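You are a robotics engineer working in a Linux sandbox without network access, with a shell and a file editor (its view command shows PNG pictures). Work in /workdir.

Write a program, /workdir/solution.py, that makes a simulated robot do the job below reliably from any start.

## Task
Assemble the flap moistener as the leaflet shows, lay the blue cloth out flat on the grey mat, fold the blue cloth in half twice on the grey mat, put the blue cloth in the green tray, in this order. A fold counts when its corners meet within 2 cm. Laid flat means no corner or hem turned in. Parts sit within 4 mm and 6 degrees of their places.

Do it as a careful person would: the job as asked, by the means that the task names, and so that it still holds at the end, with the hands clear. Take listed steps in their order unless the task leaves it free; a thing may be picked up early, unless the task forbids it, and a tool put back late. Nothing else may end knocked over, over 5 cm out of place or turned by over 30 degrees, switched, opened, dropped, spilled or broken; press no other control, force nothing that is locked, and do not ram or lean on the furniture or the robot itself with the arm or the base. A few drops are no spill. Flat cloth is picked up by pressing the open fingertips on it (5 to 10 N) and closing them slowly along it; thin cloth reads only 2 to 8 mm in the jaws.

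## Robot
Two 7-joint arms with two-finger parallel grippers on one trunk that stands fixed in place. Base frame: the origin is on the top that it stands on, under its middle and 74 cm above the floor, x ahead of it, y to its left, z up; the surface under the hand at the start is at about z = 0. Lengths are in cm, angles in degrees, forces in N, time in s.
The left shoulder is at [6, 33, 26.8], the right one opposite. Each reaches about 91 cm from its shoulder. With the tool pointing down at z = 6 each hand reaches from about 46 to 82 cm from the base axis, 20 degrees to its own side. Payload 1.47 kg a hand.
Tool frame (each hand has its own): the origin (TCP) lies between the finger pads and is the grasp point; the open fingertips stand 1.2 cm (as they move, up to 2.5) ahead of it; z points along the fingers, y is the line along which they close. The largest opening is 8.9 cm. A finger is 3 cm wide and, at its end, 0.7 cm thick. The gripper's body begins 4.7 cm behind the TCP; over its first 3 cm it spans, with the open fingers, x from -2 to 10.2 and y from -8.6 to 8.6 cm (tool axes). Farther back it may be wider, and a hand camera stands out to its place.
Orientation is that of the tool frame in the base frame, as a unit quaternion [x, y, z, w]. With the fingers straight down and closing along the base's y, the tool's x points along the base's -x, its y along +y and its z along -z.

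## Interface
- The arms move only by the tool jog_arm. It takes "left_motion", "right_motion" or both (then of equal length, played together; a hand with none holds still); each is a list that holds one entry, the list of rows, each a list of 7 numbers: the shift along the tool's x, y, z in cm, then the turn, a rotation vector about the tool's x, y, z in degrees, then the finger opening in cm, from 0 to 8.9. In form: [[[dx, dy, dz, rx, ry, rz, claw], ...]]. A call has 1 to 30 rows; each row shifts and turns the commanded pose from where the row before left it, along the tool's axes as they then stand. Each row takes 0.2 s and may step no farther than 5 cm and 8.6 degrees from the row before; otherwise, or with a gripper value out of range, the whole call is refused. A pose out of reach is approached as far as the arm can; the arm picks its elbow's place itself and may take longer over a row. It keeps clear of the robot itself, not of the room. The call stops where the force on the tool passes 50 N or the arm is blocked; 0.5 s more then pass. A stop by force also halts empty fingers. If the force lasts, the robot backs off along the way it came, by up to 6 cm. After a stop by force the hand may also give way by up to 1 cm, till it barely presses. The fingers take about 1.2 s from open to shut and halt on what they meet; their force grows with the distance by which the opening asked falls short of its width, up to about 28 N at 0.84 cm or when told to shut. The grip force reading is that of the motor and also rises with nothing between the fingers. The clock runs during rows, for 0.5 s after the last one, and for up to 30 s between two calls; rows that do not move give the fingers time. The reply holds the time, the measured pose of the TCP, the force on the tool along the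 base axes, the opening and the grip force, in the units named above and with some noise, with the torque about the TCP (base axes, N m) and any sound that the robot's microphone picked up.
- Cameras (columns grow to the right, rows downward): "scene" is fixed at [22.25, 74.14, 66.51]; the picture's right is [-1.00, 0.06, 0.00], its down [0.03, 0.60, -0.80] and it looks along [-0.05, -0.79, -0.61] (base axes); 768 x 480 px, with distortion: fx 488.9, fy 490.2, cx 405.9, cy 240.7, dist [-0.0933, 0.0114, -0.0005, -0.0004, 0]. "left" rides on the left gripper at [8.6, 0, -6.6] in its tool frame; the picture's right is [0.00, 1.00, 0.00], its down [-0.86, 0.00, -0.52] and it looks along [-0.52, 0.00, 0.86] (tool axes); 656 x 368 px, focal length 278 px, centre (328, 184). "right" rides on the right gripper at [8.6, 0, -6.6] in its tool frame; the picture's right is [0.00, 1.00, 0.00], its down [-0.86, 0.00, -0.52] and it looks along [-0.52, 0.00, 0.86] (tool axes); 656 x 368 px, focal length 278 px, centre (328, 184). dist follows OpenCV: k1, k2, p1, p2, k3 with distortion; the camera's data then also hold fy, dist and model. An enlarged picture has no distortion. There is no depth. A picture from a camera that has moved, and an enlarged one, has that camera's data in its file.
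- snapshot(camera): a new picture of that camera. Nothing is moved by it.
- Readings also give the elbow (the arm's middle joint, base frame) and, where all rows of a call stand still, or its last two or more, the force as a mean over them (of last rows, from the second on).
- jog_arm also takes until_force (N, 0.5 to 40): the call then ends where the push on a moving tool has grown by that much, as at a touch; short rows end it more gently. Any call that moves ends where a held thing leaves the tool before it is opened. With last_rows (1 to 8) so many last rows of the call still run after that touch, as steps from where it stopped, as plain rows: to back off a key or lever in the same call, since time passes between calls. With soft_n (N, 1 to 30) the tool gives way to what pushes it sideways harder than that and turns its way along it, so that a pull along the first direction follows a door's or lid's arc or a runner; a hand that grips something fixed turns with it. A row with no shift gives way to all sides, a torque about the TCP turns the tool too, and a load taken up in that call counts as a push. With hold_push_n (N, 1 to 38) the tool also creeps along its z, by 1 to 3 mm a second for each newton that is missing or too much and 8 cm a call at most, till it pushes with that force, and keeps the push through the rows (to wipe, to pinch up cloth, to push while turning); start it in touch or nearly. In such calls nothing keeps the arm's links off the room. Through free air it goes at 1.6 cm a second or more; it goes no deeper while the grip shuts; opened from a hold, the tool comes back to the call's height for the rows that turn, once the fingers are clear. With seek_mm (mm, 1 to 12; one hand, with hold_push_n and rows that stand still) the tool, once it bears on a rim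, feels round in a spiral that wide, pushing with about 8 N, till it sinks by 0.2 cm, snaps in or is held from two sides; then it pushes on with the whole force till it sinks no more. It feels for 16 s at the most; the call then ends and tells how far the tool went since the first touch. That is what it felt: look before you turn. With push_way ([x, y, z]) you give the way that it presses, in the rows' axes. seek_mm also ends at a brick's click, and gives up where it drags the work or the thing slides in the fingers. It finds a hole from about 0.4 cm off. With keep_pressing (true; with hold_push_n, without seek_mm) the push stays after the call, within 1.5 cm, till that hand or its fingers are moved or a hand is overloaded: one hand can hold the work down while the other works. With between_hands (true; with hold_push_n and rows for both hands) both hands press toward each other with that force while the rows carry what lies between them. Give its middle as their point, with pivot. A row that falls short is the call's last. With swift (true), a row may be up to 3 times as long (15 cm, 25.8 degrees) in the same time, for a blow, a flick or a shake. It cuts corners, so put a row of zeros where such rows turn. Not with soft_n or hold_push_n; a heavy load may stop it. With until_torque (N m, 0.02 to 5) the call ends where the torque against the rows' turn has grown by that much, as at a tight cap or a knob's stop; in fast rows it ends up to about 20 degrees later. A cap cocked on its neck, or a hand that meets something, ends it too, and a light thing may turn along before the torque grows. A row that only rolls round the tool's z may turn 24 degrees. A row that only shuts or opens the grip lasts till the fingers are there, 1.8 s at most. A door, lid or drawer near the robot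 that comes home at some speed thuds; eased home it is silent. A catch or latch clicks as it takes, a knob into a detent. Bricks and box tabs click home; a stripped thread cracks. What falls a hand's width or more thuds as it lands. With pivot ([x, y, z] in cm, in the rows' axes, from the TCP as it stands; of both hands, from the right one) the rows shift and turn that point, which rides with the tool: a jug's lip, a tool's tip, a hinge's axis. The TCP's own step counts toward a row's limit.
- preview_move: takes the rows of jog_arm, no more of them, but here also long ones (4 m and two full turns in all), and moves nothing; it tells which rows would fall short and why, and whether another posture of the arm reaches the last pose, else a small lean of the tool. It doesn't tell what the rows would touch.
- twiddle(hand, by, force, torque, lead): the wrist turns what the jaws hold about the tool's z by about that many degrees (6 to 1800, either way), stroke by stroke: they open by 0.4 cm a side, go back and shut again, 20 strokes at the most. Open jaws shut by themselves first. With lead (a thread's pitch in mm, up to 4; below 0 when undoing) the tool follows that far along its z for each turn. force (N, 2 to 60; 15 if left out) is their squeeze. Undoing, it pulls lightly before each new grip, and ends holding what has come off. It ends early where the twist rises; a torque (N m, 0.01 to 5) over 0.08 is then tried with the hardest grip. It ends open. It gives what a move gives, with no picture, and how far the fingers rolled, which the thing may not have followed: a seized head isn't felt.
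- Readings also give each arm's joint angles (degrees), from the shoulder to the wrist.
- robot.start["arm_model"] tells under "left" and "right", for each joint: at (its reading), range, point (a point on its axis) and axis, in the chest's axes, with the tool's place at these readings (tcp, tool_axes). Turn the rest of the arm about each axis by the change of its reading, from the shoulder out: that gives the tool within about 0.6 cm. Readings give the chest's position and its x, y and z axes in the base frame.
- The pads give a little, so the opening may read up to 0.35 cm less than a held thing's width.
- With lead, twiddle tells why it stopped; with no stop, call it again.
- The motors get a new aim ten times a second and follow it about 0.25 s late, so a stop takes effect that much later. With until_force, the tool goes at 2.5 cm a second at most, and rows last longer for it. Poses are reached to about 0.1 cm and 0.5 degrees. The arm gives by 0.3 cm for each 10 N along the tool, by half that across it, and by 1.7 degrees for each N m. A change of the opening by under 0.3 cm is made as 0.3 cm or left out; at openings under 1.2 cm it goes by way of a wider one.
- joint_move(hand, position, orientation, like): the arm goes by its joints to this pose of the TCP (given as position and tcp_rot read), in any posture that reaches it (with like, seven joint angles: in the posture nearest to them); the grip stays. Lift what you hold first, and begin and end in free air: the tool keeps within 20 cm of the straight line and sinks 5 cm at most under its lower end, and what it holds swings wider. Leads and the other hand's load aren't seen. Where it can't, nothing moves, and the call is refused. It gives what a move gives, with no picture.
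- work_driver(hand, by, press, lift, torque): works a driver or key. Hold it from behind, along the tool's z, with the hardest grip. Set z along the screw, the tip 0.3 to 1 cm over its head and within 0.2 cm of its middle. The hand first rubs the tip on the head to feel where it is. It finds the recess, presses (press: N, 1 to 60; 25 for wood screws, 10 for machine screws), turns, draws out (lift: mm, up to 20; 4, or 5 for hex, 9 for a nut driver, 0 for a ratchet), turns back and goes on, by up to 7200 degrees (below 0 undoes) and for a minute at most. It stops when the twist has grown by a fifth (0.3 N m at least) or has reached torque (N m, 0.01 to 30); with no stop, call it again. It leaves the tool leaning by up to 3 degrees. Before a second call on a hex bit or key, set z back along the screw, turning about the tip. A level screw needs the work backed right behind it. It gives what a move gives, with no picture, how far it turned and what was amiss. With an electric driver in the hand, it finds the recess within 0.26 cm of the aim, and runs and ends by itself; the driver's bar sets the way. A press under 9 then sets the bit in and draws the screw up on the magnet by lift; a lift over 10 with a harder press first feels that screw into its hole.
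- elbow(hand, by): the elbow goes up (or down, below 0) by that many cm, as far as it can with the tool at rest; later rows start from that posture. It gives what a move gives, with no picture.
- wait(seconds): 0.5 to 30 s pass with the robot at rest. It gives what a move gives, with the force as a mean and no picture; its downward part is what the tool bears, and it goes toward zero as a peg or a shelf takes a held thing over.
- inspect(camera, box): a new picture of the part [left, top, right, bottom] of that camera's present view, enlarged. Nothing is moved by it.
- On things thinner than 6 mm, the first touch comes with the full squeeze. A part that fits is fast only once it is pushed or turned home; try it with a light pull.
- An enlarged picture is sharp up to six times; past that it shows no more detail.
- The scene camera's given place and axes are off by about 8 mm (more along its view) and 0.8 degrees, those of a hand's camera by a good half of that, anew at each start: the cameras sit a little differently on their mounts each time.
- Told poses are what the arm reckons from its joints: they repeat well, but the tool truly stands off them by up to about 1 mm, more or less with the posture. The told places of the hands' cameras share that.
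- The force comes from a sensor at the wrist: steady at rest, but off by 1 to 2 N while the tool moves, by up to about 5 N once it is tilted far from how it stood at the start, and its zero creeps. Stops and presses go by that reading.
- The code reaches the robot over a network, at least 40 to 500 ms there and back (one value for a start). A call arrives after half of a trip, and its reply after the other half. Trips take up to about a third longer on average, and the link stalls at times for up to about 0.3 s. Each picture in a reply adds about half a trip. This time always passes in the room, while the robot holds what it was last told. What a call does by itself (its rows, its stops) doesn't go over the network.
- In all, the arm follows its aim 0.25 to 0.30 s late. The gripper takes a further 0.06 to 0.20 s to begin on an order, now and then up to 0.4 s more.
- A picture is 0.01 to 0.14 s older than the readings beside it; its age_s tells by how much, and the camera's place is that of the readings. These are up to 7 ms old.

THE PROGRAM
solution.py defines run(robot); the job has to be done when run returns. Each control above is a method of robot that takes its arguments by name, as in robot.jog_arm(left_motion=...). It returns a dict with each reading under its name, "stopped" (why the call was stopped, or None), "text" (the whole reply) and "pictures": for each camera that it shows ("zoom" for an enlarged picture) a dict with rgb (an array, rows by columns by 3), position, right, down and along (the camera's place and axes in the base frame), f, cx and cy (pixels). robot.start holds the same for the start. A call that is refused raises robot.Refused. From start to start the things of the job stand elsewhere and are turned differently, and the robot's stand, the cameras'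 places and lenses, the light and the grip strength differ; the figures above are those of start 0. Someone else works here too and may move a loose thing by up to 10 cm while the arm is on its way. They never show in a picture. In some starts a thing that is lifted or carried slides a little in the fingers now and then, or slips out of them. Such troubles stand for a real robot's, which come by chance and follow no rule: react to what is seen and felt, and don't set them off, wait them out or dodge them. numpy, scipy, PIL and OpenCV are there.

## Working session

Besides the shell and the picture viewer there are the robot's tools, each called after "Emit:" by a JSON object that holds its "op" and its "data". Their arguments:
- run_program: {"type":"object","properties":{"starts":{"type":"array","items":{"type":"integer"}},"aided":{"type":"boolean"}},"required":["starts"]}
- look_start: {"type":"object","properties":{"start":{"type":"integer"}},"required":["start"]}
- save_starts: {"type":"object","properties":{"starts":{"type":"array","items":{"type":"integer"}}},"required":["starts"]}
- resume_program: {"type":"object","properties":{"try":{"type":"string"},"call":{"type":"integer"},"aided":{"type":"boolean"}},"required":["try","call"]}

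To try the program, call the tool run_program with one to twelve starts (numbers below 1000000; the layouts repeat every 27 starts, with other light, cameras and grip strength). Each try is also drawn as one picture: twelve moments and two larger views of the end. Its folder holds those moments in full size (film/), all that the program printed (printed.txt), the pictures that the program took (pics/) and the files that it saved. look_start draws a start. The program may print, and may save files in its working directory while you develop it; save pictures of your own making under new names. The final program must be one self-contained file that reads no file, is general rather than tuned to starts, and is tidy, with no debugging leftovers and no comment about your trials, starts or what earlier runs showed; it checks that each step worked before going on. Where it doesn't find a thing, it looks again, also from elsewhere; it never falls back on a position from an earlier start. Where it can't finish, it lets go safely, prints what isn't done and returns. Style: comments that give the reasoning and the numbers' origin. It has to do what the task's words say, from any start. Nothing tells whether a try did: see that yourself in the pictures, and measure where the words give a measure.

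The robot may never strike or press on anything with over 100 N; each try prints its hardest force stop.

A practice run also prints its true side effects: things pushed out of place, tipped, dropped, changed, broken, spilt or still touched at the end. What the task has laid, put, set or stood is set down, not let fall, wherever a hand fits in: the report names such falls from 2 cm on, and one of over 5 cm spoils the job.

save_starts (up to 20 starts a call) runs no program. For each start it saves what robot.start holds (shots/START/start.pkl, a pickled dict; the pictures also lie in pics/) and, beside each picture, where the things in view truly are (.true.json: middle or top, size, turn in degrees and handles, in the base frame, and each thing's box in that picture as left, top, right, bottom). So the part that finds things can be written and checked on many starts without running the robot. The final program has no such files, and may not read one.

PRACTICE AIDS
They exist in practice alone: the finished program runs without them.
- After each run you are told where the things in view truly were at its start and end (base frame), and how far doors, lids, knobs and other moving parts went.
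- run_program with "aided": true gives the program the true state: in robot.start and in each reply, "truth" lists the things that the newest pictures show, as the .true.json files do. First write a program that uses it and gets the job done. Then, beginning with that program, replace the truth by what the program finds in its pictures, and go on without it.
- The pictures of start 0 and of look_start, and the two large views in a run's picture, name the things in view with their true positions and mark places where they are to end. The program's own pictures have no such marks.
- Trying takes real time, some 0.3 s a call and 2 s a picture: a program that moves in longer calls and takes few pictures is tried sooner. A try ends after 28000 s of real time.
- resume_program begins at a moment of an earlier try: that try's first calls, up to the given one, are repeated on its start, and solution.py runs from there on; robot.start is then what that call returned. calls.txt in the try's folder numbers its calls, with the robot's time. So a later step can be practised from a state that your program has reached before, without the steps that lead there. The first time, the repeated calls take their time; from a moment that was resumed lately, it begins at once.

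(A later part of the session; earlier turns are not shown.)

View /workdir/view/a.png

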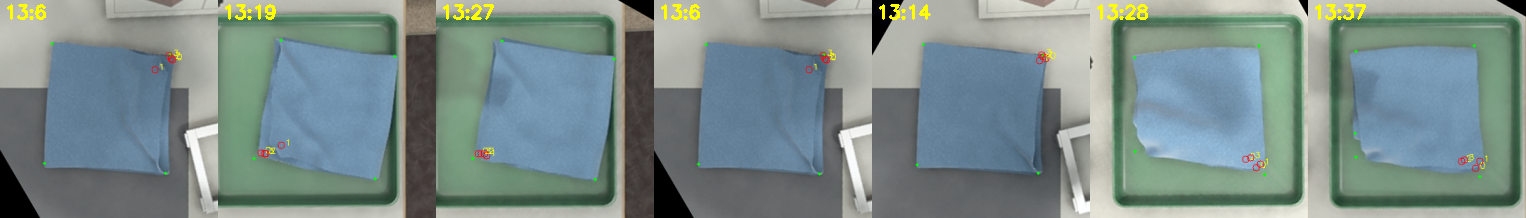

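```bash
cd /workdir; wc -l src/*.py dev/*.py
```

```text
   119 src/a_head.py
   169 src/b_arm.py
   326 src/c_robot.py
   143 src/d_camera.py
   182 src/e_room.py
   152 src/f_cloth_see.py
   105 src/g_pair.py
   351 src/h_parts.py
   411 src/i_assemble.py
   523 src/j_cloth.py
    99 src/k_fold.py
     1 dev/capdef.py
    22 dev/capfit.py
    35 dev/caps.py
    14 dev/chk.py
    10 dev/chk2.py
     7 dev/chk3.py
     4 dev/chk4.py
     8 dev/chk5.py
     3 dev/chk6.py
    13 dev/chk7.py
    34 dev/clothlog.py
     9 dev/cols.py
    71 dev/devlib.py
    38 dev/exp1.py
    16 dev/exp10.py
    11 dev/exp11.py
    12 dev/exp12.py
    23 dev/exp13.py
    33 dev/exp14.py
    17 dev/exp15.py
    42 dev/exp16.py
    24 dev/exp17.py
    95 dev/exp18.py
    19 dev/exp19.py
    66 dev/exp2.py
     7 dev/exp20.py
    29 dev/exp3.py
    59 dev/exp4.py
    78 dev/exp5.py
    61 dev/exp5lib.py
    21 dev/exp6.py
    11 dev/exp7.py
    59 dev/exp7lib.py
    11 dev/exp8.py
    37 dev/exp9.py
    33 dev/expcommon.py
    12 dev/firsts.py
    17 dev/geo.py
    10 dev/hangs.py
    18 dev/heaps.py
    13 dev/lay2.py
    16 dev/layouts.py
    88 dev/lib0.py
    27 dev/mkstate.py
    15 dev/mont.py
    19 dev/outs.py
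    15 dev/rect.py
     5 dev/sheet.py
    20 dev/show.py
    15 dev/state.py
    29 dev/t_feas.py
    14 dev/t_fit.py
    19 dev/t_hems.py
    15 dev/t_ik.py
    17 dev/t_parts.py
    53 dev/t_plan.py
    19 dev/t_room.py
    11 dev/t_room2.py
     1 dev/tail.py
    38 dev/tops.py
     1 dev/v.py
     2 dev/which.py
  4122 total
```

```bash
cd /workdir; cat src/a_head.py src/b_arm.py src/c_robot.py
```

```text
"""Assemble the flap moistener, lay the blue cloth flat, fold it twice and put it in the tray.

Lengths are in cm, angles in degrees and forces in N, all in the robot's base frame.
"""
import itertools

import cv2
import numpy as np
from scipy import ndimage, optimize
from scipy.spatial.transform import Rotation

UP = np.array([0.0, 0.0, 1.0])
HANDS = ("left", "right")


class Trouble(Exception):
    """A step did not go as planned; the caller looks again and tries anew, or gives up."""


# ---------------------------------------------------------------------------------------------
# Small geometry
# ---------------------------------------------------------------------------------------------

def unit(v):
    v = np.asarray(v, float)
    return v / max(np.linalg.norm(v), 1e-9)


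def dist(a, b):
    return float(np.linalg.norm(np.asarray(a, float) - np.asarray(b, float)))


def wrap(angle, period=360.0):
    return (angle + period / 2) % period - period / 2


def heading(v):
    return float(np.degrees(np.arctan2(v[1], v[0])))


def way(angle):
    """The level unit vector with this heading."""
    return np.array([np.cos(np.radians(angle)), np.sin(np.radians(angle))])


def at(xy, z):
    return np.array([xy[0], xy[1], z], float)


def turn(axis, angle):
    """The matrix of a turn about a unit axis."""
    x, y, z = axis
    k = np.array([[0, -z, y], [z, 0, -x], [-y, x, 0]])
    angle = np.radians(angle)
    return np.eye(3) + np.sin(angle) * k + (1 - np.cos(angle)) * k @ k


def rotvec(matrix):
    return Rotation.from_matrix(matrix).as_rotvec(degrees=True)


def from_rotvec(vector):
    return Rotation.from_rotvec(vector, degrees=True).as_matrix()


def hand_down(side, pitch=0.0, roll=0.0):
    """Tool axes with the fingers down and the hand's camera standing out toward heading `side`.

    A positive pitch swings the fingertips toward the camera's side, a positive roll swings
    them toward the tool's -y.
    """
    flip = np.diag([1.0, -1.0, -1.0])
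    return turn(UP, side) @ flip @ turn((0, 1, 0), pitch) @ turn((1, 0, 0), roll)


def side_of(r):
    """The heading toward which the camera of a hand with these axes stands out."""
    return heading(r[:2, 0] + np.array([-r[1, 1], r[0, 1]]))


class Box:
    """An upright box that the arms keep away from."""

    def __init__(self, xy, yaw, length, width, top, bottom=0.0):
        self.centre = at(xy, (top + bottom) / 2)
        self.axes = turn(UP, yaw)
        self.half = np.array([length, width, top - bottom]) / 2

    def distance(self, points):
        d = np.abs((points - self.centre) @ self.axes) - self.half
        return np.linalg.norm(np.maximum(d, 0), axis=1) + np.minimum(d.max(axis=1), 0)

    def corners(self):
        signs = np.array(list(itertools.product((-1, 1), repeat=3)))
        return self.centre + (signs * self.half) @ self.axes.T


class Wall:
    """The half space beyond an upright plane."""

    def __init__(self, xy, normal):
        self.xy, self.normal = np.asarray(xy, float), unit(normal)

    def distance(self, points):
        return (self.xy - points[:, :2]) @ self.normal


class Board(Box):
    """A box whose front (its own -y side) leans back from the foot: the leaflet on its stand."""

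    LEAN = 29.6      # measured on the leaflet's print

    def distance(self, points):
        local = (points - self.centre) @ self.axes + self.half
        front = local[:, 2] * np.sin(np.radians(self.LEAN)) - local[:, 1] * np.cos(
            np.radians(self.LEAN))
        return np.maximum(super().distance(points), front)


# ---------------------------------------------------------------------------------------------
# The arms: kinematics, clearance and paths
# ---------------------------------------------------------------------------------------------

FULL_OPEN = 8.9
CAMERA_AT = np.array([8.6, 0.0, -6.6])     # the hand's camera in tool axes, from the data sheet
CAMERA_LEAN = 31.2                         # it looks this far across the tool's z

# Capsules (link, from, to, radius) round the right arm stretched upward, from the foot of its
# first axis, fitted to its outline in the scene camera. The left arm is its mirror image.
LINK_SHAPES = [
    (0, (0, 0, 2), (0, 0, 16), 5.4), (1, (0, 0, 16), (0, 0, 27), 5.0),
    (2, (0, 0, 27), (0, 6.5, 27), 4.8), (2, (0, 6.5, 27), (0, 6.5, 37), 4.6),
    (2, (0, 6.5, 37), (0, 0, 41), 4.6), (3, (0, 0, 41), (0, 0, 50), 4.6),
    (3, (0, 0, 50), (5, 0, 56), 4.6), (4, (5, 0, 56), (5, -8, 56), 4.6),
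    (4, (5, -8, 56), (-2.5, -7, 65), 4.4), (4, (-2.5, -7, 65), (-2.5, 0, 68), 4.4),
    (5, (-2.5, 0, 68), (-2.5, 0, 76), 4.2), (5, (-2.5, 0, 76), (-2.5, -6, 84), 3.2),
    (5, (-2.5, -6, 84), (-2.5, -6, 90), 3.4), (6, (-2.5, -2, 90), (-2.5, 2, 90), 4.2),
    (6, (-2.5, 0, 90), (-10, 0, 90), 4.2), (6, (-10, 0, 90), (-10, 0, 101), 4.2)]
# The camera mast between the arms: its foot, its bracket and its pole, measured likewise.
MAST_SHAPES = [((0, 0, 0), (0, 0, 6), 6.0), ((-8, 0, 11.5), (3.5, 0, 11.5), 3.8),
               ((-1, 0, 14), (-18, 0, 80), 2.6)]


def beads(a, b, radius):
    """A capsule as a row of spheres (x, y, z, radius)."""
    count = int(np.ceil(dist(a, b) / radius)) + 1
    return np.c_[np.linspace(a, b, count), np.full(count, radius)]


def gap(a, b):
    """The least distance between two sets of spheres."""
    d = np.linalg.norm(a[:, None, :3] - b[None, :, :3], axis=2)
    return float((d - a[:, None, 3] - b[None, :, 3]).min())


MAST = np.vstack([beads(*shape) for shape in MAST_SHAPES])


def tip_lead(opening):
    """How far the fingertips stand ahead of the TCP.

    The fingers ride on 5.5 cm links: 1.2 cm when open, 2.5 cm at most, as touching the top
    confirms.
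    """
    return 5.5 * np.sqrt(1 - ((opening - 1.807) / 11) ** 2) - 3.004


def hand_shape(opening):
    """Spheres round the gripper in tool axes: the fingers, and the rest with the camera.

    Measured with the other hand's camera: a pad is 4 cm long, a backing doubles its thickness
    from 0.9 cm behind the tip on, and then the links bow outward.
    """
    tip, half = tip_lead(opening), opening / 2
    fingers = [(x, s * (half + 0.36), tip - back, 0.38) for s in (-1, 1)
               for x in (-1.15, 0, 1.15) for back in (0.38, 2.0, 3.6)]
    fingers += [(0, s * (half + 0.7), tip - back, 0.75) for s in (-1, 1) for back in (1.5, 3.0)]
    rest = [(0, s * y, z, r) for s in (-1, 1) for y, z, r in (
        (half + 1.0, tip - 5.0, 1.1), (half + 2.7, tip - 6.2, 1.0),
        (4.1 + 0.38 * opening, -4.4 - 0.28 * opening, 1.2), (3, -6.9, 2.4), (2, -9.5, 3.8))]
    rest += [(0, 0, -6.9, 2.4), (0, 0, -13, 4.0), (-4.5, 0, -10, 2.6), (8.4, 0, -6.9, 2.2),
             (5.5, 0, -9.5, 1.6)]
    return np.array(fingers), np.array(rest)


def finger_outlines(opening):
    """The corners of the pads, backings and links of both fingers, in tool axes."""
    tip, half = tip_lead(opening), opening / 2
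    pieces = ((1.6, ((-0.1, -0.1), (0.85, -0.1), (-0.1, 4.2), (0.85, 4.2))),
              (0.95, ((0.5, 0.8), (1.55, 0.8), (0.5, 4.2), (1.55, 4.2))),
              (1.6, ((0.1, 3.9), (2.0, 3.9), (4.8, 6.3), (-1.0, 6.3))))
    return [np.array([(x, side * (half + out), tip - back) for x in (-width, width)
                      for out, back in profile]) for side in (-1, 1) for width, profile in pieces]


class Arm:
    """One arm's model and its present state."""

    def __init__(self, name, start):
        self.name = name
        model, chest = start["arm_model"][name], np.array(start["chest position"])
        self.limits = np.array(model["range"])
        # Refer the told model to the posture with all joints at zero.
        self.points = np.array(model["point"]) + chest
        self.axes = np.array([unit(a) for a in model["axis"]])
        self.tcp = np.array(model["tcp"]) + chest
        self.tool = Rotation.from_matrix(np.array(model["tool_axes"]).T).as_matrix()
        self.tcp, self.tool, self.points, self.axes, _ = self.chain(-np.array(model["at"]))
        self.base = self.points[0, :2]
        self.mirror = np.sign(self.axes[0, 2])
        foot, flip = at(self.base, 0), np.array([1, self.mirror, 1])
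        shapes = [(link, beads(foot + flip * a, foot + flip * b, r))
                  for link, a, b, r in LINK_SHAPES]
        self.link_of = np.concatenate([np.full(len(s), link) for link, s in shapes])
        self.shape = np.vstack([s for _, s in shapes])
        self.mount = np.zeros(6)
        self.busy = False
        self.read(start)
        self.aim_p, self.aim_r, self.claw = self.p, self.r, FULL_OPEN
        picture = start["pictures"][name]
        self.focal, self.frame = picture["f"], np.array(np.shape(picture["rgb"])[1::-1])

    def read(self, reply):
        name = self.name
        self.p = np.array(reply[name + "_position"])
        self.r = Rotation.from_quat(reply[name + "_tcp_rot"]).as_matrix()
        self.q = np.array(reply[name + "_joint angles"])
        self.force = np.array(reply[name + "_wrist_force"])
        self.opening = reply[name + "_opening"]

    def tips(self):
        return self.p + self.r[:, 2] * tip_lead(self.opening)

    def frame_round(self, points):
        """The box of the camera's picture, in its own proportions, that holds these points."""
        local = ((points - self.p) @ self.r - CAMERA_AT) @ turn((0, 1, 0), -CAMERA_LEAN)
        pixels = np.c_[local[:, 1], -local[:, 0]] / local[:, 2:] * self.focal + self.frame / 2
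        low, high = np.clip(pixels.min(axis=0) - 12, 0, None), pixels.max(axis=0) + 12
        size = self.frame * np.clip(((high - low) / self.frame).max(), 0.4, 1)
        corner = np.clip((low + high - size) / 2, 0, self.frame - size)
        return [int(v) for v in (*corner, *(corner + size))]

    def chain(self, q):
        """The tool's pose, the joints' points and axes, and each link's motion from zero."""
        r, t, points, axes, links = np.eye(3), np.zeros(3), [], [], []
        for point, axis, angle in zip(self.points, self.axes, q):
            links.append((r, t))
            points.append(r @ point + t)
            axes.append(r @ axis)
            r = r @ turn(axis, angle)
            t = points[-1] - r @ point
        return r @ self.tcp + t, r @ self.tool, np.array(points), np.array(axes), links

    def follow(self, p, r, q):
        """Joint angles near q for this pose, with joint 3 (the elbow's swing) kept; or None."""
        q, free = np.array(q, float), [0, 1, 3, 4, 5, 6]
        for _ in range(40):
            now_p, now_r, points, axes, _ = self.chain(q)
            miss = np.r_[(p - now_p) / 30, np.radians(rotvec(r @ now_r.T))]
            if np.abs(miss).max() < 2e-3:
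                inside = (q > self.limits[:, 0] + 3) & (q < self.limits[:, 1] - 1.5)
                return q if inside.all() else None
            jac = np.r_[np.cross(axes, now_p - points).T / 30, axes.T][:, free]
            step = jac.T @ np.linalg.solve(jac @ jac.T + 1e-3 * np.eye(6), miss)
            q[free] += np.degrees(step * min(1, 0.5 / np.abs(step).max()))
        return None

    def posture(self, p, r, swing=0.0):
        """The elbow-up posture for this pose, or None. Joint 7 is 0 with the camera outward."""
        wrist = p - 24.7 * r[:, 2]
        outward = heading(wrist[:2] - self.base)
        q = [self.mirror * outward - swing, 0, swing, 110, 0, 70,
             np.clip(self.mirror * wrap(outward - side_of(r)), -165, 165)]
        return self.follow(np.asarray(p, float), r, q)

    def spheres(self, q, opening):
        """The links, the gripper's body and the fingers as spheres in the base frame."""
        p, r, _, _, links = self.chain(q)
        arm = self.shape.copy()
        for index, (link_r, link_t) in enumerate(links):
            own = self.link_of == index
            arm[own, :3] = arm[own, :3] @ link_r.T + link_t
        fingers, body = hand_shape(opening)
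        for part in (fingers, body):
            part[:, :3] = part[:, :3] @ r.T + p
        return arm, body, fingers


class Rig:
    """Both arms, with what is known of the things round them."""

    def __init__(self, robot):
        self.robot = robot
        self.arms = {name: Arm(name, robot.start) for name in HANDS}
        self.obstacles = {}

    def other(self, arm):
        return self.arms["left" if arm.name == "right" else "right"]

    # ---- clearance ----

    def clearance(self, arm, q, opening, skip=(), other=None, load=None):
        """The least gap of the arm in posture q to the room, the mast, itself and `other`.

        `other` holds the other arm's spheres and `load` those of a held thing, in tool axes.
        Gaps to the robot count 1 cm less, as its own guard keeps about that margin.
        """
        if q is None:
            return -99.0
        links, body, fingers = arm.spheres(q, opening)
        hand = np.vstack([body, fingers])
        if load is not None:
            p, r = arm.chain(q)[:2]
            hand = np.vstack([hand, np.c_[load[:, :3] @ r.T + p, load[:, 3]]])
        moving = np.vstack([links[arm.link_of >= 2], hand])
        least = min(gap(moving, MAST), gap(hand, links[arm.link_of <= 3]),
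                    gap(links[arm.link_of == 6], links[arm.link_of <= 2]) + 1.0) - 1.0
        if other is not None:
            least = min(least, gap(moving, other) - 1.0)
        least = min(least, float((body[:, 2] - body[:, 3]).min()) + 1.0)
        for name, thing in self.obstacles.items():
            if name not in skip:
                least = min(least, float((thing.distance(moving[:, :3]) - moving[:, 3]).min()))
        return least

    def bulk(self, arm, q=None, opening=None):
        """All of an arm's spheres, as it stands or in posture q, for the other arm to keep off.

        The guard stops an arm about 2 cm sooner before the other's base and shoulder.
        """
        links, body, fingers = arm.spheres(arm.q if q is None else q,
                                           arm.claw if opening is None else opening)
        links[arm.link_of <= 2, 3] += 2.0
        return np.vstack([links, body, fingers])

    def trunk(self, arm):
        """The part of bulk() that stays where it is in any posture."""
        return arm.shape[arm.link_of <= 1] + (0, 0, 0, 2.0)

    def best_posture(self, arm, p, r, opening, skip=(), other=None, enough=2.5):
        """(clearance, posture) for a pose; the elbow swings aside only where that gains room."""
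        best = (-99.0, None)
        for swing in (0, 30, -30, 55, -55):
            q = arm.posture(p, r, swing)
            room = self.clearance(arm, q, opening, skip, other)
            room = min(room, enough) - abs(swing) / 40 if swing else room
            if room > best[0]:
                best = (room, q)
            if best[0] >= enough - abs(swing) / 40 or (q is None and dist(p[:2], arm.base) > 30):
                break
        return best

    # ---- calls ----

    def take(self, reply):
        for arm in self.arms.values():
            arm.read(reply)
        return reply

    def jog(self, paths, **options):
        """Lead one or both hands through {arm: [(position, axes, opening), ...]}.

        Returns why the robot stopped, or None; raises Trouble where an arm fell short.
        """
        count = max(len(path) for path in paths.values())
        for first in range(0, count, 30):
            motions = {}
            for arm, path in paths.items():
                rows = []
                for index in range(first, min(first + 30, count)):
                    p, r, claw = path[min(index, len(path) - 1)]
                    rows.append([*(arm.aim_r.T @ (p - arm.aim_p)).tolist(),
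                                 *rotvec(arm.aim_r.T @ r).tolist(), float(claw)])
                    arm.aim_p, arm.aim_r, arm.claw = p, r, claw
                motions[arm.name + "_motion"] = [rows]
            reply = self.take(self.robot.jog_arm(**motions, **options))
            short = "out of reach" in reply["text"]
            for arm in paths:
                astray = dist(arm.aim_p, arm.p) > 0.7
                if short or astray or reply["stopped"] or "hold_push_n" in options:
                    arm.aim_p, arm.aim_r = arm.p, arm.r
            if reply["stopped"]:
                return reply["stopped"]
            if short and any(dist(arm.p, path[min(first + 29, len(path) - 1)][0]) > 0.7
                             for arm, path in paths.items()):
                raise Trouble("an arm cannot reach its aim")
        return None

    @staticmethod
    def line(start, end, step=4.0, count=None):
        """Poses along the straight way between two (position, axes, opening)."""
        (p0, r0, c0), (p1, r1, c1) = start, end
        swing = rotvec(r0.T @ r1)
        count = count or int(max(1, np.ceil(dist(p0, p1) / step),
                                 np.ceil(np.linalg.norm(swing) / 8.0)))
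        return [(p0 + (np.asarray(p1) - p0) * s, r0 @ from_rotvec(swing * s), c0 + (c1 - c0) * s)
                for s in np.arange(1, count + 1) / count]

    def move(self, arm, p=None, r=None, claw=None, step=4.0, **options):
        """Go straight to a pose; what is left out stays as it is."""
        claw = arm.claw if claw is None else claw
        end = (arm.aim_p if p is None else np.asarray(p, float),
               arm.aim_r if r is None else r, claw)
        return self.jog({arm: self.line((arm.aim_p, arm.aim_r, claw), end, step)}, **options)

    def move_both(self, stations, step=3.0, **options):
        """Lead hands in step through stations, each {arm: (position, axes, opening)}."""
        now = {arm: (arm.aim_p, arm.aim_r, arm.claw) for arm in stations[0]}
        paths = {arm: [] for arm in now}
        for station in stations:
            count = max(len(self.line(now[arm], station[arm], step)) for arm in now)
            for arm in now:
                paths[arm] += self.line(now[arm], station[arm], count=count)
            now = station
        return self.jog(paths, **options)

    def settle(self, arm, p, r, within=0.03):
        """Trim the pose until the joints report it: a plain move may end 1 mm and 0.5 deg off."""
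        for _ in range(3):
            if dist(arm.p, p) < within and np.linalg.norm(rotvec(arm.r.T @ r)) < 0.3:
                break
            arm.aim_p, arm.aim_r = arm.p, arm.r
            self.move(arm, p, r)

    def repose(self, arm, q):
        """Bring the arm into posture q by its joints."""
        p, r = arm.chain(q)[:2]
        try:
            self.take(self.robot.joint_move(
                hand=arm.name, position=p.tolist(), like=q.tolist(),
                orientation=Rotation.from_matrix(r).as_quat().tolist()))
        except self.robot.Refused as refusal:
            raise Trouble(f"the {arm.name} arm cannot change its posture: {refusal}") from None
        arm.aim_p, arm.aim_r = (p, r) if dist(p, arm.p) < 0.5 else (arm.p, arm.r)

    # ---- ways through the room ----

    def sweep(self, arm, q0, q1):
        """Postures from q0 to q1, so close together that each is one row from the last."""
        count = 1
        while True:
            qs = np.linspace(q0, q1, count + 1)
            poses = [arm.chain(q)[:2] for q in qs]
            worst = max(max(dist(a[0], b[0]) / 4.2, np.linalg.norm(rotvec(a[1].T @ b[1])) / 7.8)
                        for a, b in zip(poses, poses[1:]))
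            if worst <= 1:
                return list(qs[1:])
            count = max(count + 1, int(count * worst))

    def climb(self, arm, q, height, drift):
        """Postures that take the tool up to this height, or None.

        Close to the robot it also drifts forward, out from under the shoulders.
        """
        p, r = arm.chain(q)[:2]
        top, qs = at(p[:2] + (drift * (p[0] < 22), 0), max(height, p[2])), [q]
        if dist(p, top) > 0.2:
            for point in np.linspace(p, top, int(np.ceil(dist(p, top) / 4)) + 1)[1:]:
                qs.append(arm.follow(point, r, qs[-1]))
                if qs[-1] is None:
                    return None
        return qs

    def route(self, arm, goal, opening, other, skip=(), load=None):
        """Postures of the lowest safe way, up, across by the joints and down; or None."""
        def room(q):
            return self.clearance(arm, q, opening, skip, other, load)

        start = arm.follow(arm.aim_p, arm.aim_r, arm.q)
        start = arm.q if start is None else start
        # Close to its ends the way may be as tight as they are.
        at_start, at_goal = min(room(start) - 0.5, 2.0), min(room(goal) - 0.5, 2.0)
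        low = min(arm.p[2], arm.chain(goal)[0][2])
        best, heights = (-1.2, None), [h for h in (7, 9, 11, 14, 18, 24, 31, 38, 45) if h > low + 1]
        for drift, height in itertools.product((0, 12), [low] + heights):
            rise, fall = (self.climb(arm, q, height, drift) for q in (start, goal))
            if rise is None or fall is None:
                continue
            upright = min(min(map(room, rise)) - at_start, min(map(room, fall)) - at_goal)
            for across in self.crossings(arm, rise[-1], fall[-1]):
                if min(arm.chain(q)[0][2] for q in across) < min(height - 1.0, 14):
                    continue
                spare = min(upright, min(map(room, across)) - max(min(at_start, at_goal), 1.0))
                if spare > best[0]:
                    best = (spare, rise[1:] + across + fall[-2::-1])
                if spare >= 0:
                    return best[1]
        return best[1]

    def crossings(self, arm, q0, q1):
        """Ways between two postures: direct, then bowed outward round the mast or the base."""
        middle = (q0 + q1) / 2
        p, r = arm.chain(middle)[:2]
        p[2] = max(p[2], min(arm.chain(q)[0][2] for q in (q0, q1)))
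        out = at(unit(p[:2] - arm.base), 0)
        for shift in (0 * out, 6 * out, -6 * out, 12 * out, np.array([12.0, 0, 0])):
            via = arm.follow(p + shift, r, middle)
            if via is not None:
                yield self.sweep(arm, q0, via) + self.sweep(arm, via, q1)

    def fixed_bulk(self, arm):
        """The spheres of an arm that others must go round: an idle arm makes way but its base."""
        return self.bulk(arm) if arm.busy else self.trunk(arm)

    def make_way(self, arm, spheres):
        """Swing an idle arm aside, unless it is well clear of these spheres already."""
        def aside(q, enough):
            """The shoulder cannot get far, but its bulge can be turned away."""
            _, shoulder, rest = np.split(self.bulk(arm, q), np.searchsorted(arm.link_of, (2, 3)))
            return min(gap(rest, spheres), enough) + 3 * min(gap(shoulder[1:], spheres) - 2, 0)

        if arm.busy or aside(arm.q, 8) == 8:
            return
        other, parks = self.bulk(self.other(arm)), []
        for bearing, radius in itertools.product(range(-135, 136, 15), (30, 40)):
            pose = at(arm.base + radius * way(bearing), 36), hand_down(bearing)
            q = arm.posture(*pose)
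            if self.clearance(arm, q, FULL_OPEN, (), other) > 3:
                parks.append((aside(q, 12) - np.abs(q - arm.q)[:4].max() / 30, q, pose))
        for _, q, pose in sorted(parks, key=lambda park: -park[0])[:6]:
            postures = self.route(arm, q, arm.opening, other)
            if postures is not None:
                return self.drive(arm, postures, (*pose, arm.claw))
        raise Trouble(f"the {arm.name} arm cannot make way")

    def travel(self, arm, p, r, claw=None, skip=(), load=None, also_clear=None):
        """Take the hand to a pose anywhere, round the known obstacles and the other arm."""
        claw = arm.claw if claw is None else claw
        p, widest, other = np.asarray(p, float), max(claw, arm.opening), self.other(arm)
        goal = self.best_posture(arm, p, r, claw, skip, self.fixed_bulk(other))[1]
        postures = None if goal is None else self.route(
            arm, goal, widest, self.fixed_bulk(other), skip, load)
        if postures is not None and not other.busy:
            swept = [self.bulk(arm, q, widest) for q in postures[::-2]]
            self.make_way(other, np.vstack(swept + ([] if also_clear is None else [also_clear])))
            postures = self.route(arm, goal, widest, self.bulk(other), skip, load)
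        if postures is None:
            raise Trouble(f"the {arm.name} arm has no free way to {np.round(p)}")
        self.drive(arm, postures, (p, r, claw))

    def drive(self, arm, postures, end):
        path = [(*arm.chain(q)[:2], end[2]) for q in postures[:-1]] + [end]
        path = [pose for a, b in zip([(arm.aim_p, arm.aim_r, end[2])] + path, path)
                for pose in self.line(a, b, 4.8)]
        stopped = self.jog({arm: path})
        if stopped:
            raise Trouble(stopped)
        # The robot picks the elbow's place itself; bring it back where it has wandered.
        if abs(arm.q[2] - postures[-1][2]) > 28 and arm.p[2] > 12 and not arm.busy:
            try:
                self.repose(arm, postures[-1])
            except Trouble:
                pass

    def withdraw(self, arm, height=12.0):
        """Take a hand up and out of a tight place, by short steps toward more room."""
        other = self.bulk(self.other(arm))
        steps = [3 * UP] + [at(way(angle) * 3, rise) for rise in (3, 0) for angle in range(0, 360, 45)]

        def room(p):
            return min(self.clearance(arm, arm.follow(p, arm.r, arm.q), arm.claw, (), other), 2.0)

        for _ in range(10):
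            if arm.p[2] > height and room(arm.p) > 1:
                return
            step = max(steps, key=lambda step: room(arm.p + step) + step[2] / 5)
            try:
                self.move(arm, arm.p + step, arm.r, until_force=8)
            except Trouble:
                steps = [other_step for other_step in steps if other_step is not step]

    # ---- looking ----

    def look(self, arm, points=None):
        """A view from this hand's camera; enlarged to these points, if any are given."""
        if points is None:
            picture = self.robot.snapshot(camera=arm.name)["pictures"][arm.name]
        else:
            box = arm.frame_round(points)
            picture = self.robot.inspect(camera=arm.name, box=box)["pictures"]["zoom"]
        own, other = arm.spheres(arm.q, arm.opening)[0][arm.link_of <= 4], self.other(arm)
        view = View(picture, arm, np.vstack([MAST, own, *other.spheres(other.q, other.opening)]))
        if "leaflet" in self.obstacles:
            hide_leaflet(view, self.obstacles["leaflet"])
        return view

    def look_down(self, points, distance, enlarge=False, not_from=None):
        """Take an idle hand to where its camera shows these points well, and return its view."""
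        middle, options = np.mean(points, axis=0), []
        for arm in [arm for arm in self.arms.values() if not arm.busy]:
            other = self.fixed_bulk(self.other(arm))
            for side, tilt in itertools.product(range(0, 360, 30), (0, 12, 24)):
                # The fingers fill the foot of the picture, so the points go 7 degrees higher up.
                r = hand_down(side, CAMERA_LEAN - 7 - tilt)
                eye = middle - distance * (r @ turn((0, 1, 0), 7 - CAMERA_LEAN))[:, 2]
                p = eye - r @ CAMERA_AT
                q = arm.posture(p, r)
                room = self.clearance(arm, q, FULL_OPEN, (), other)
                if room < 1.5 or (not_from is not None and dist(eye, not_from) < distance / 4):
                    continue
                sight = np.vstack([beads(eye + (x - eye) * 0.3, x + UP * 2, 1.5) for x in points])
                robot = np.vstack([MAST, other, self.bulk(arm, q)[:np.sum(arm.link_of <= 4)]])
                score = (min(room, 3) + min(gap(sight, robot), 0) - tilt / 20
                         - np.abs(q - arm.q).max() / 80 - max(abs(q[6]) - 110, 0) / 30)
                options.append((score, arm, p, r, sight))
        for _, arm, p, r, sight in sorted(options, key=lambda option: -option[0])[:4]:
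            try:
                self.travel(arm, p, r, FULL_OPEN, also_clear=sight)
                return self.look(arm, points if enlarge else None)
            except Trouble:
                continue
        raise Trouble(f"no hand gets a view of {np.round(middle)}")
```

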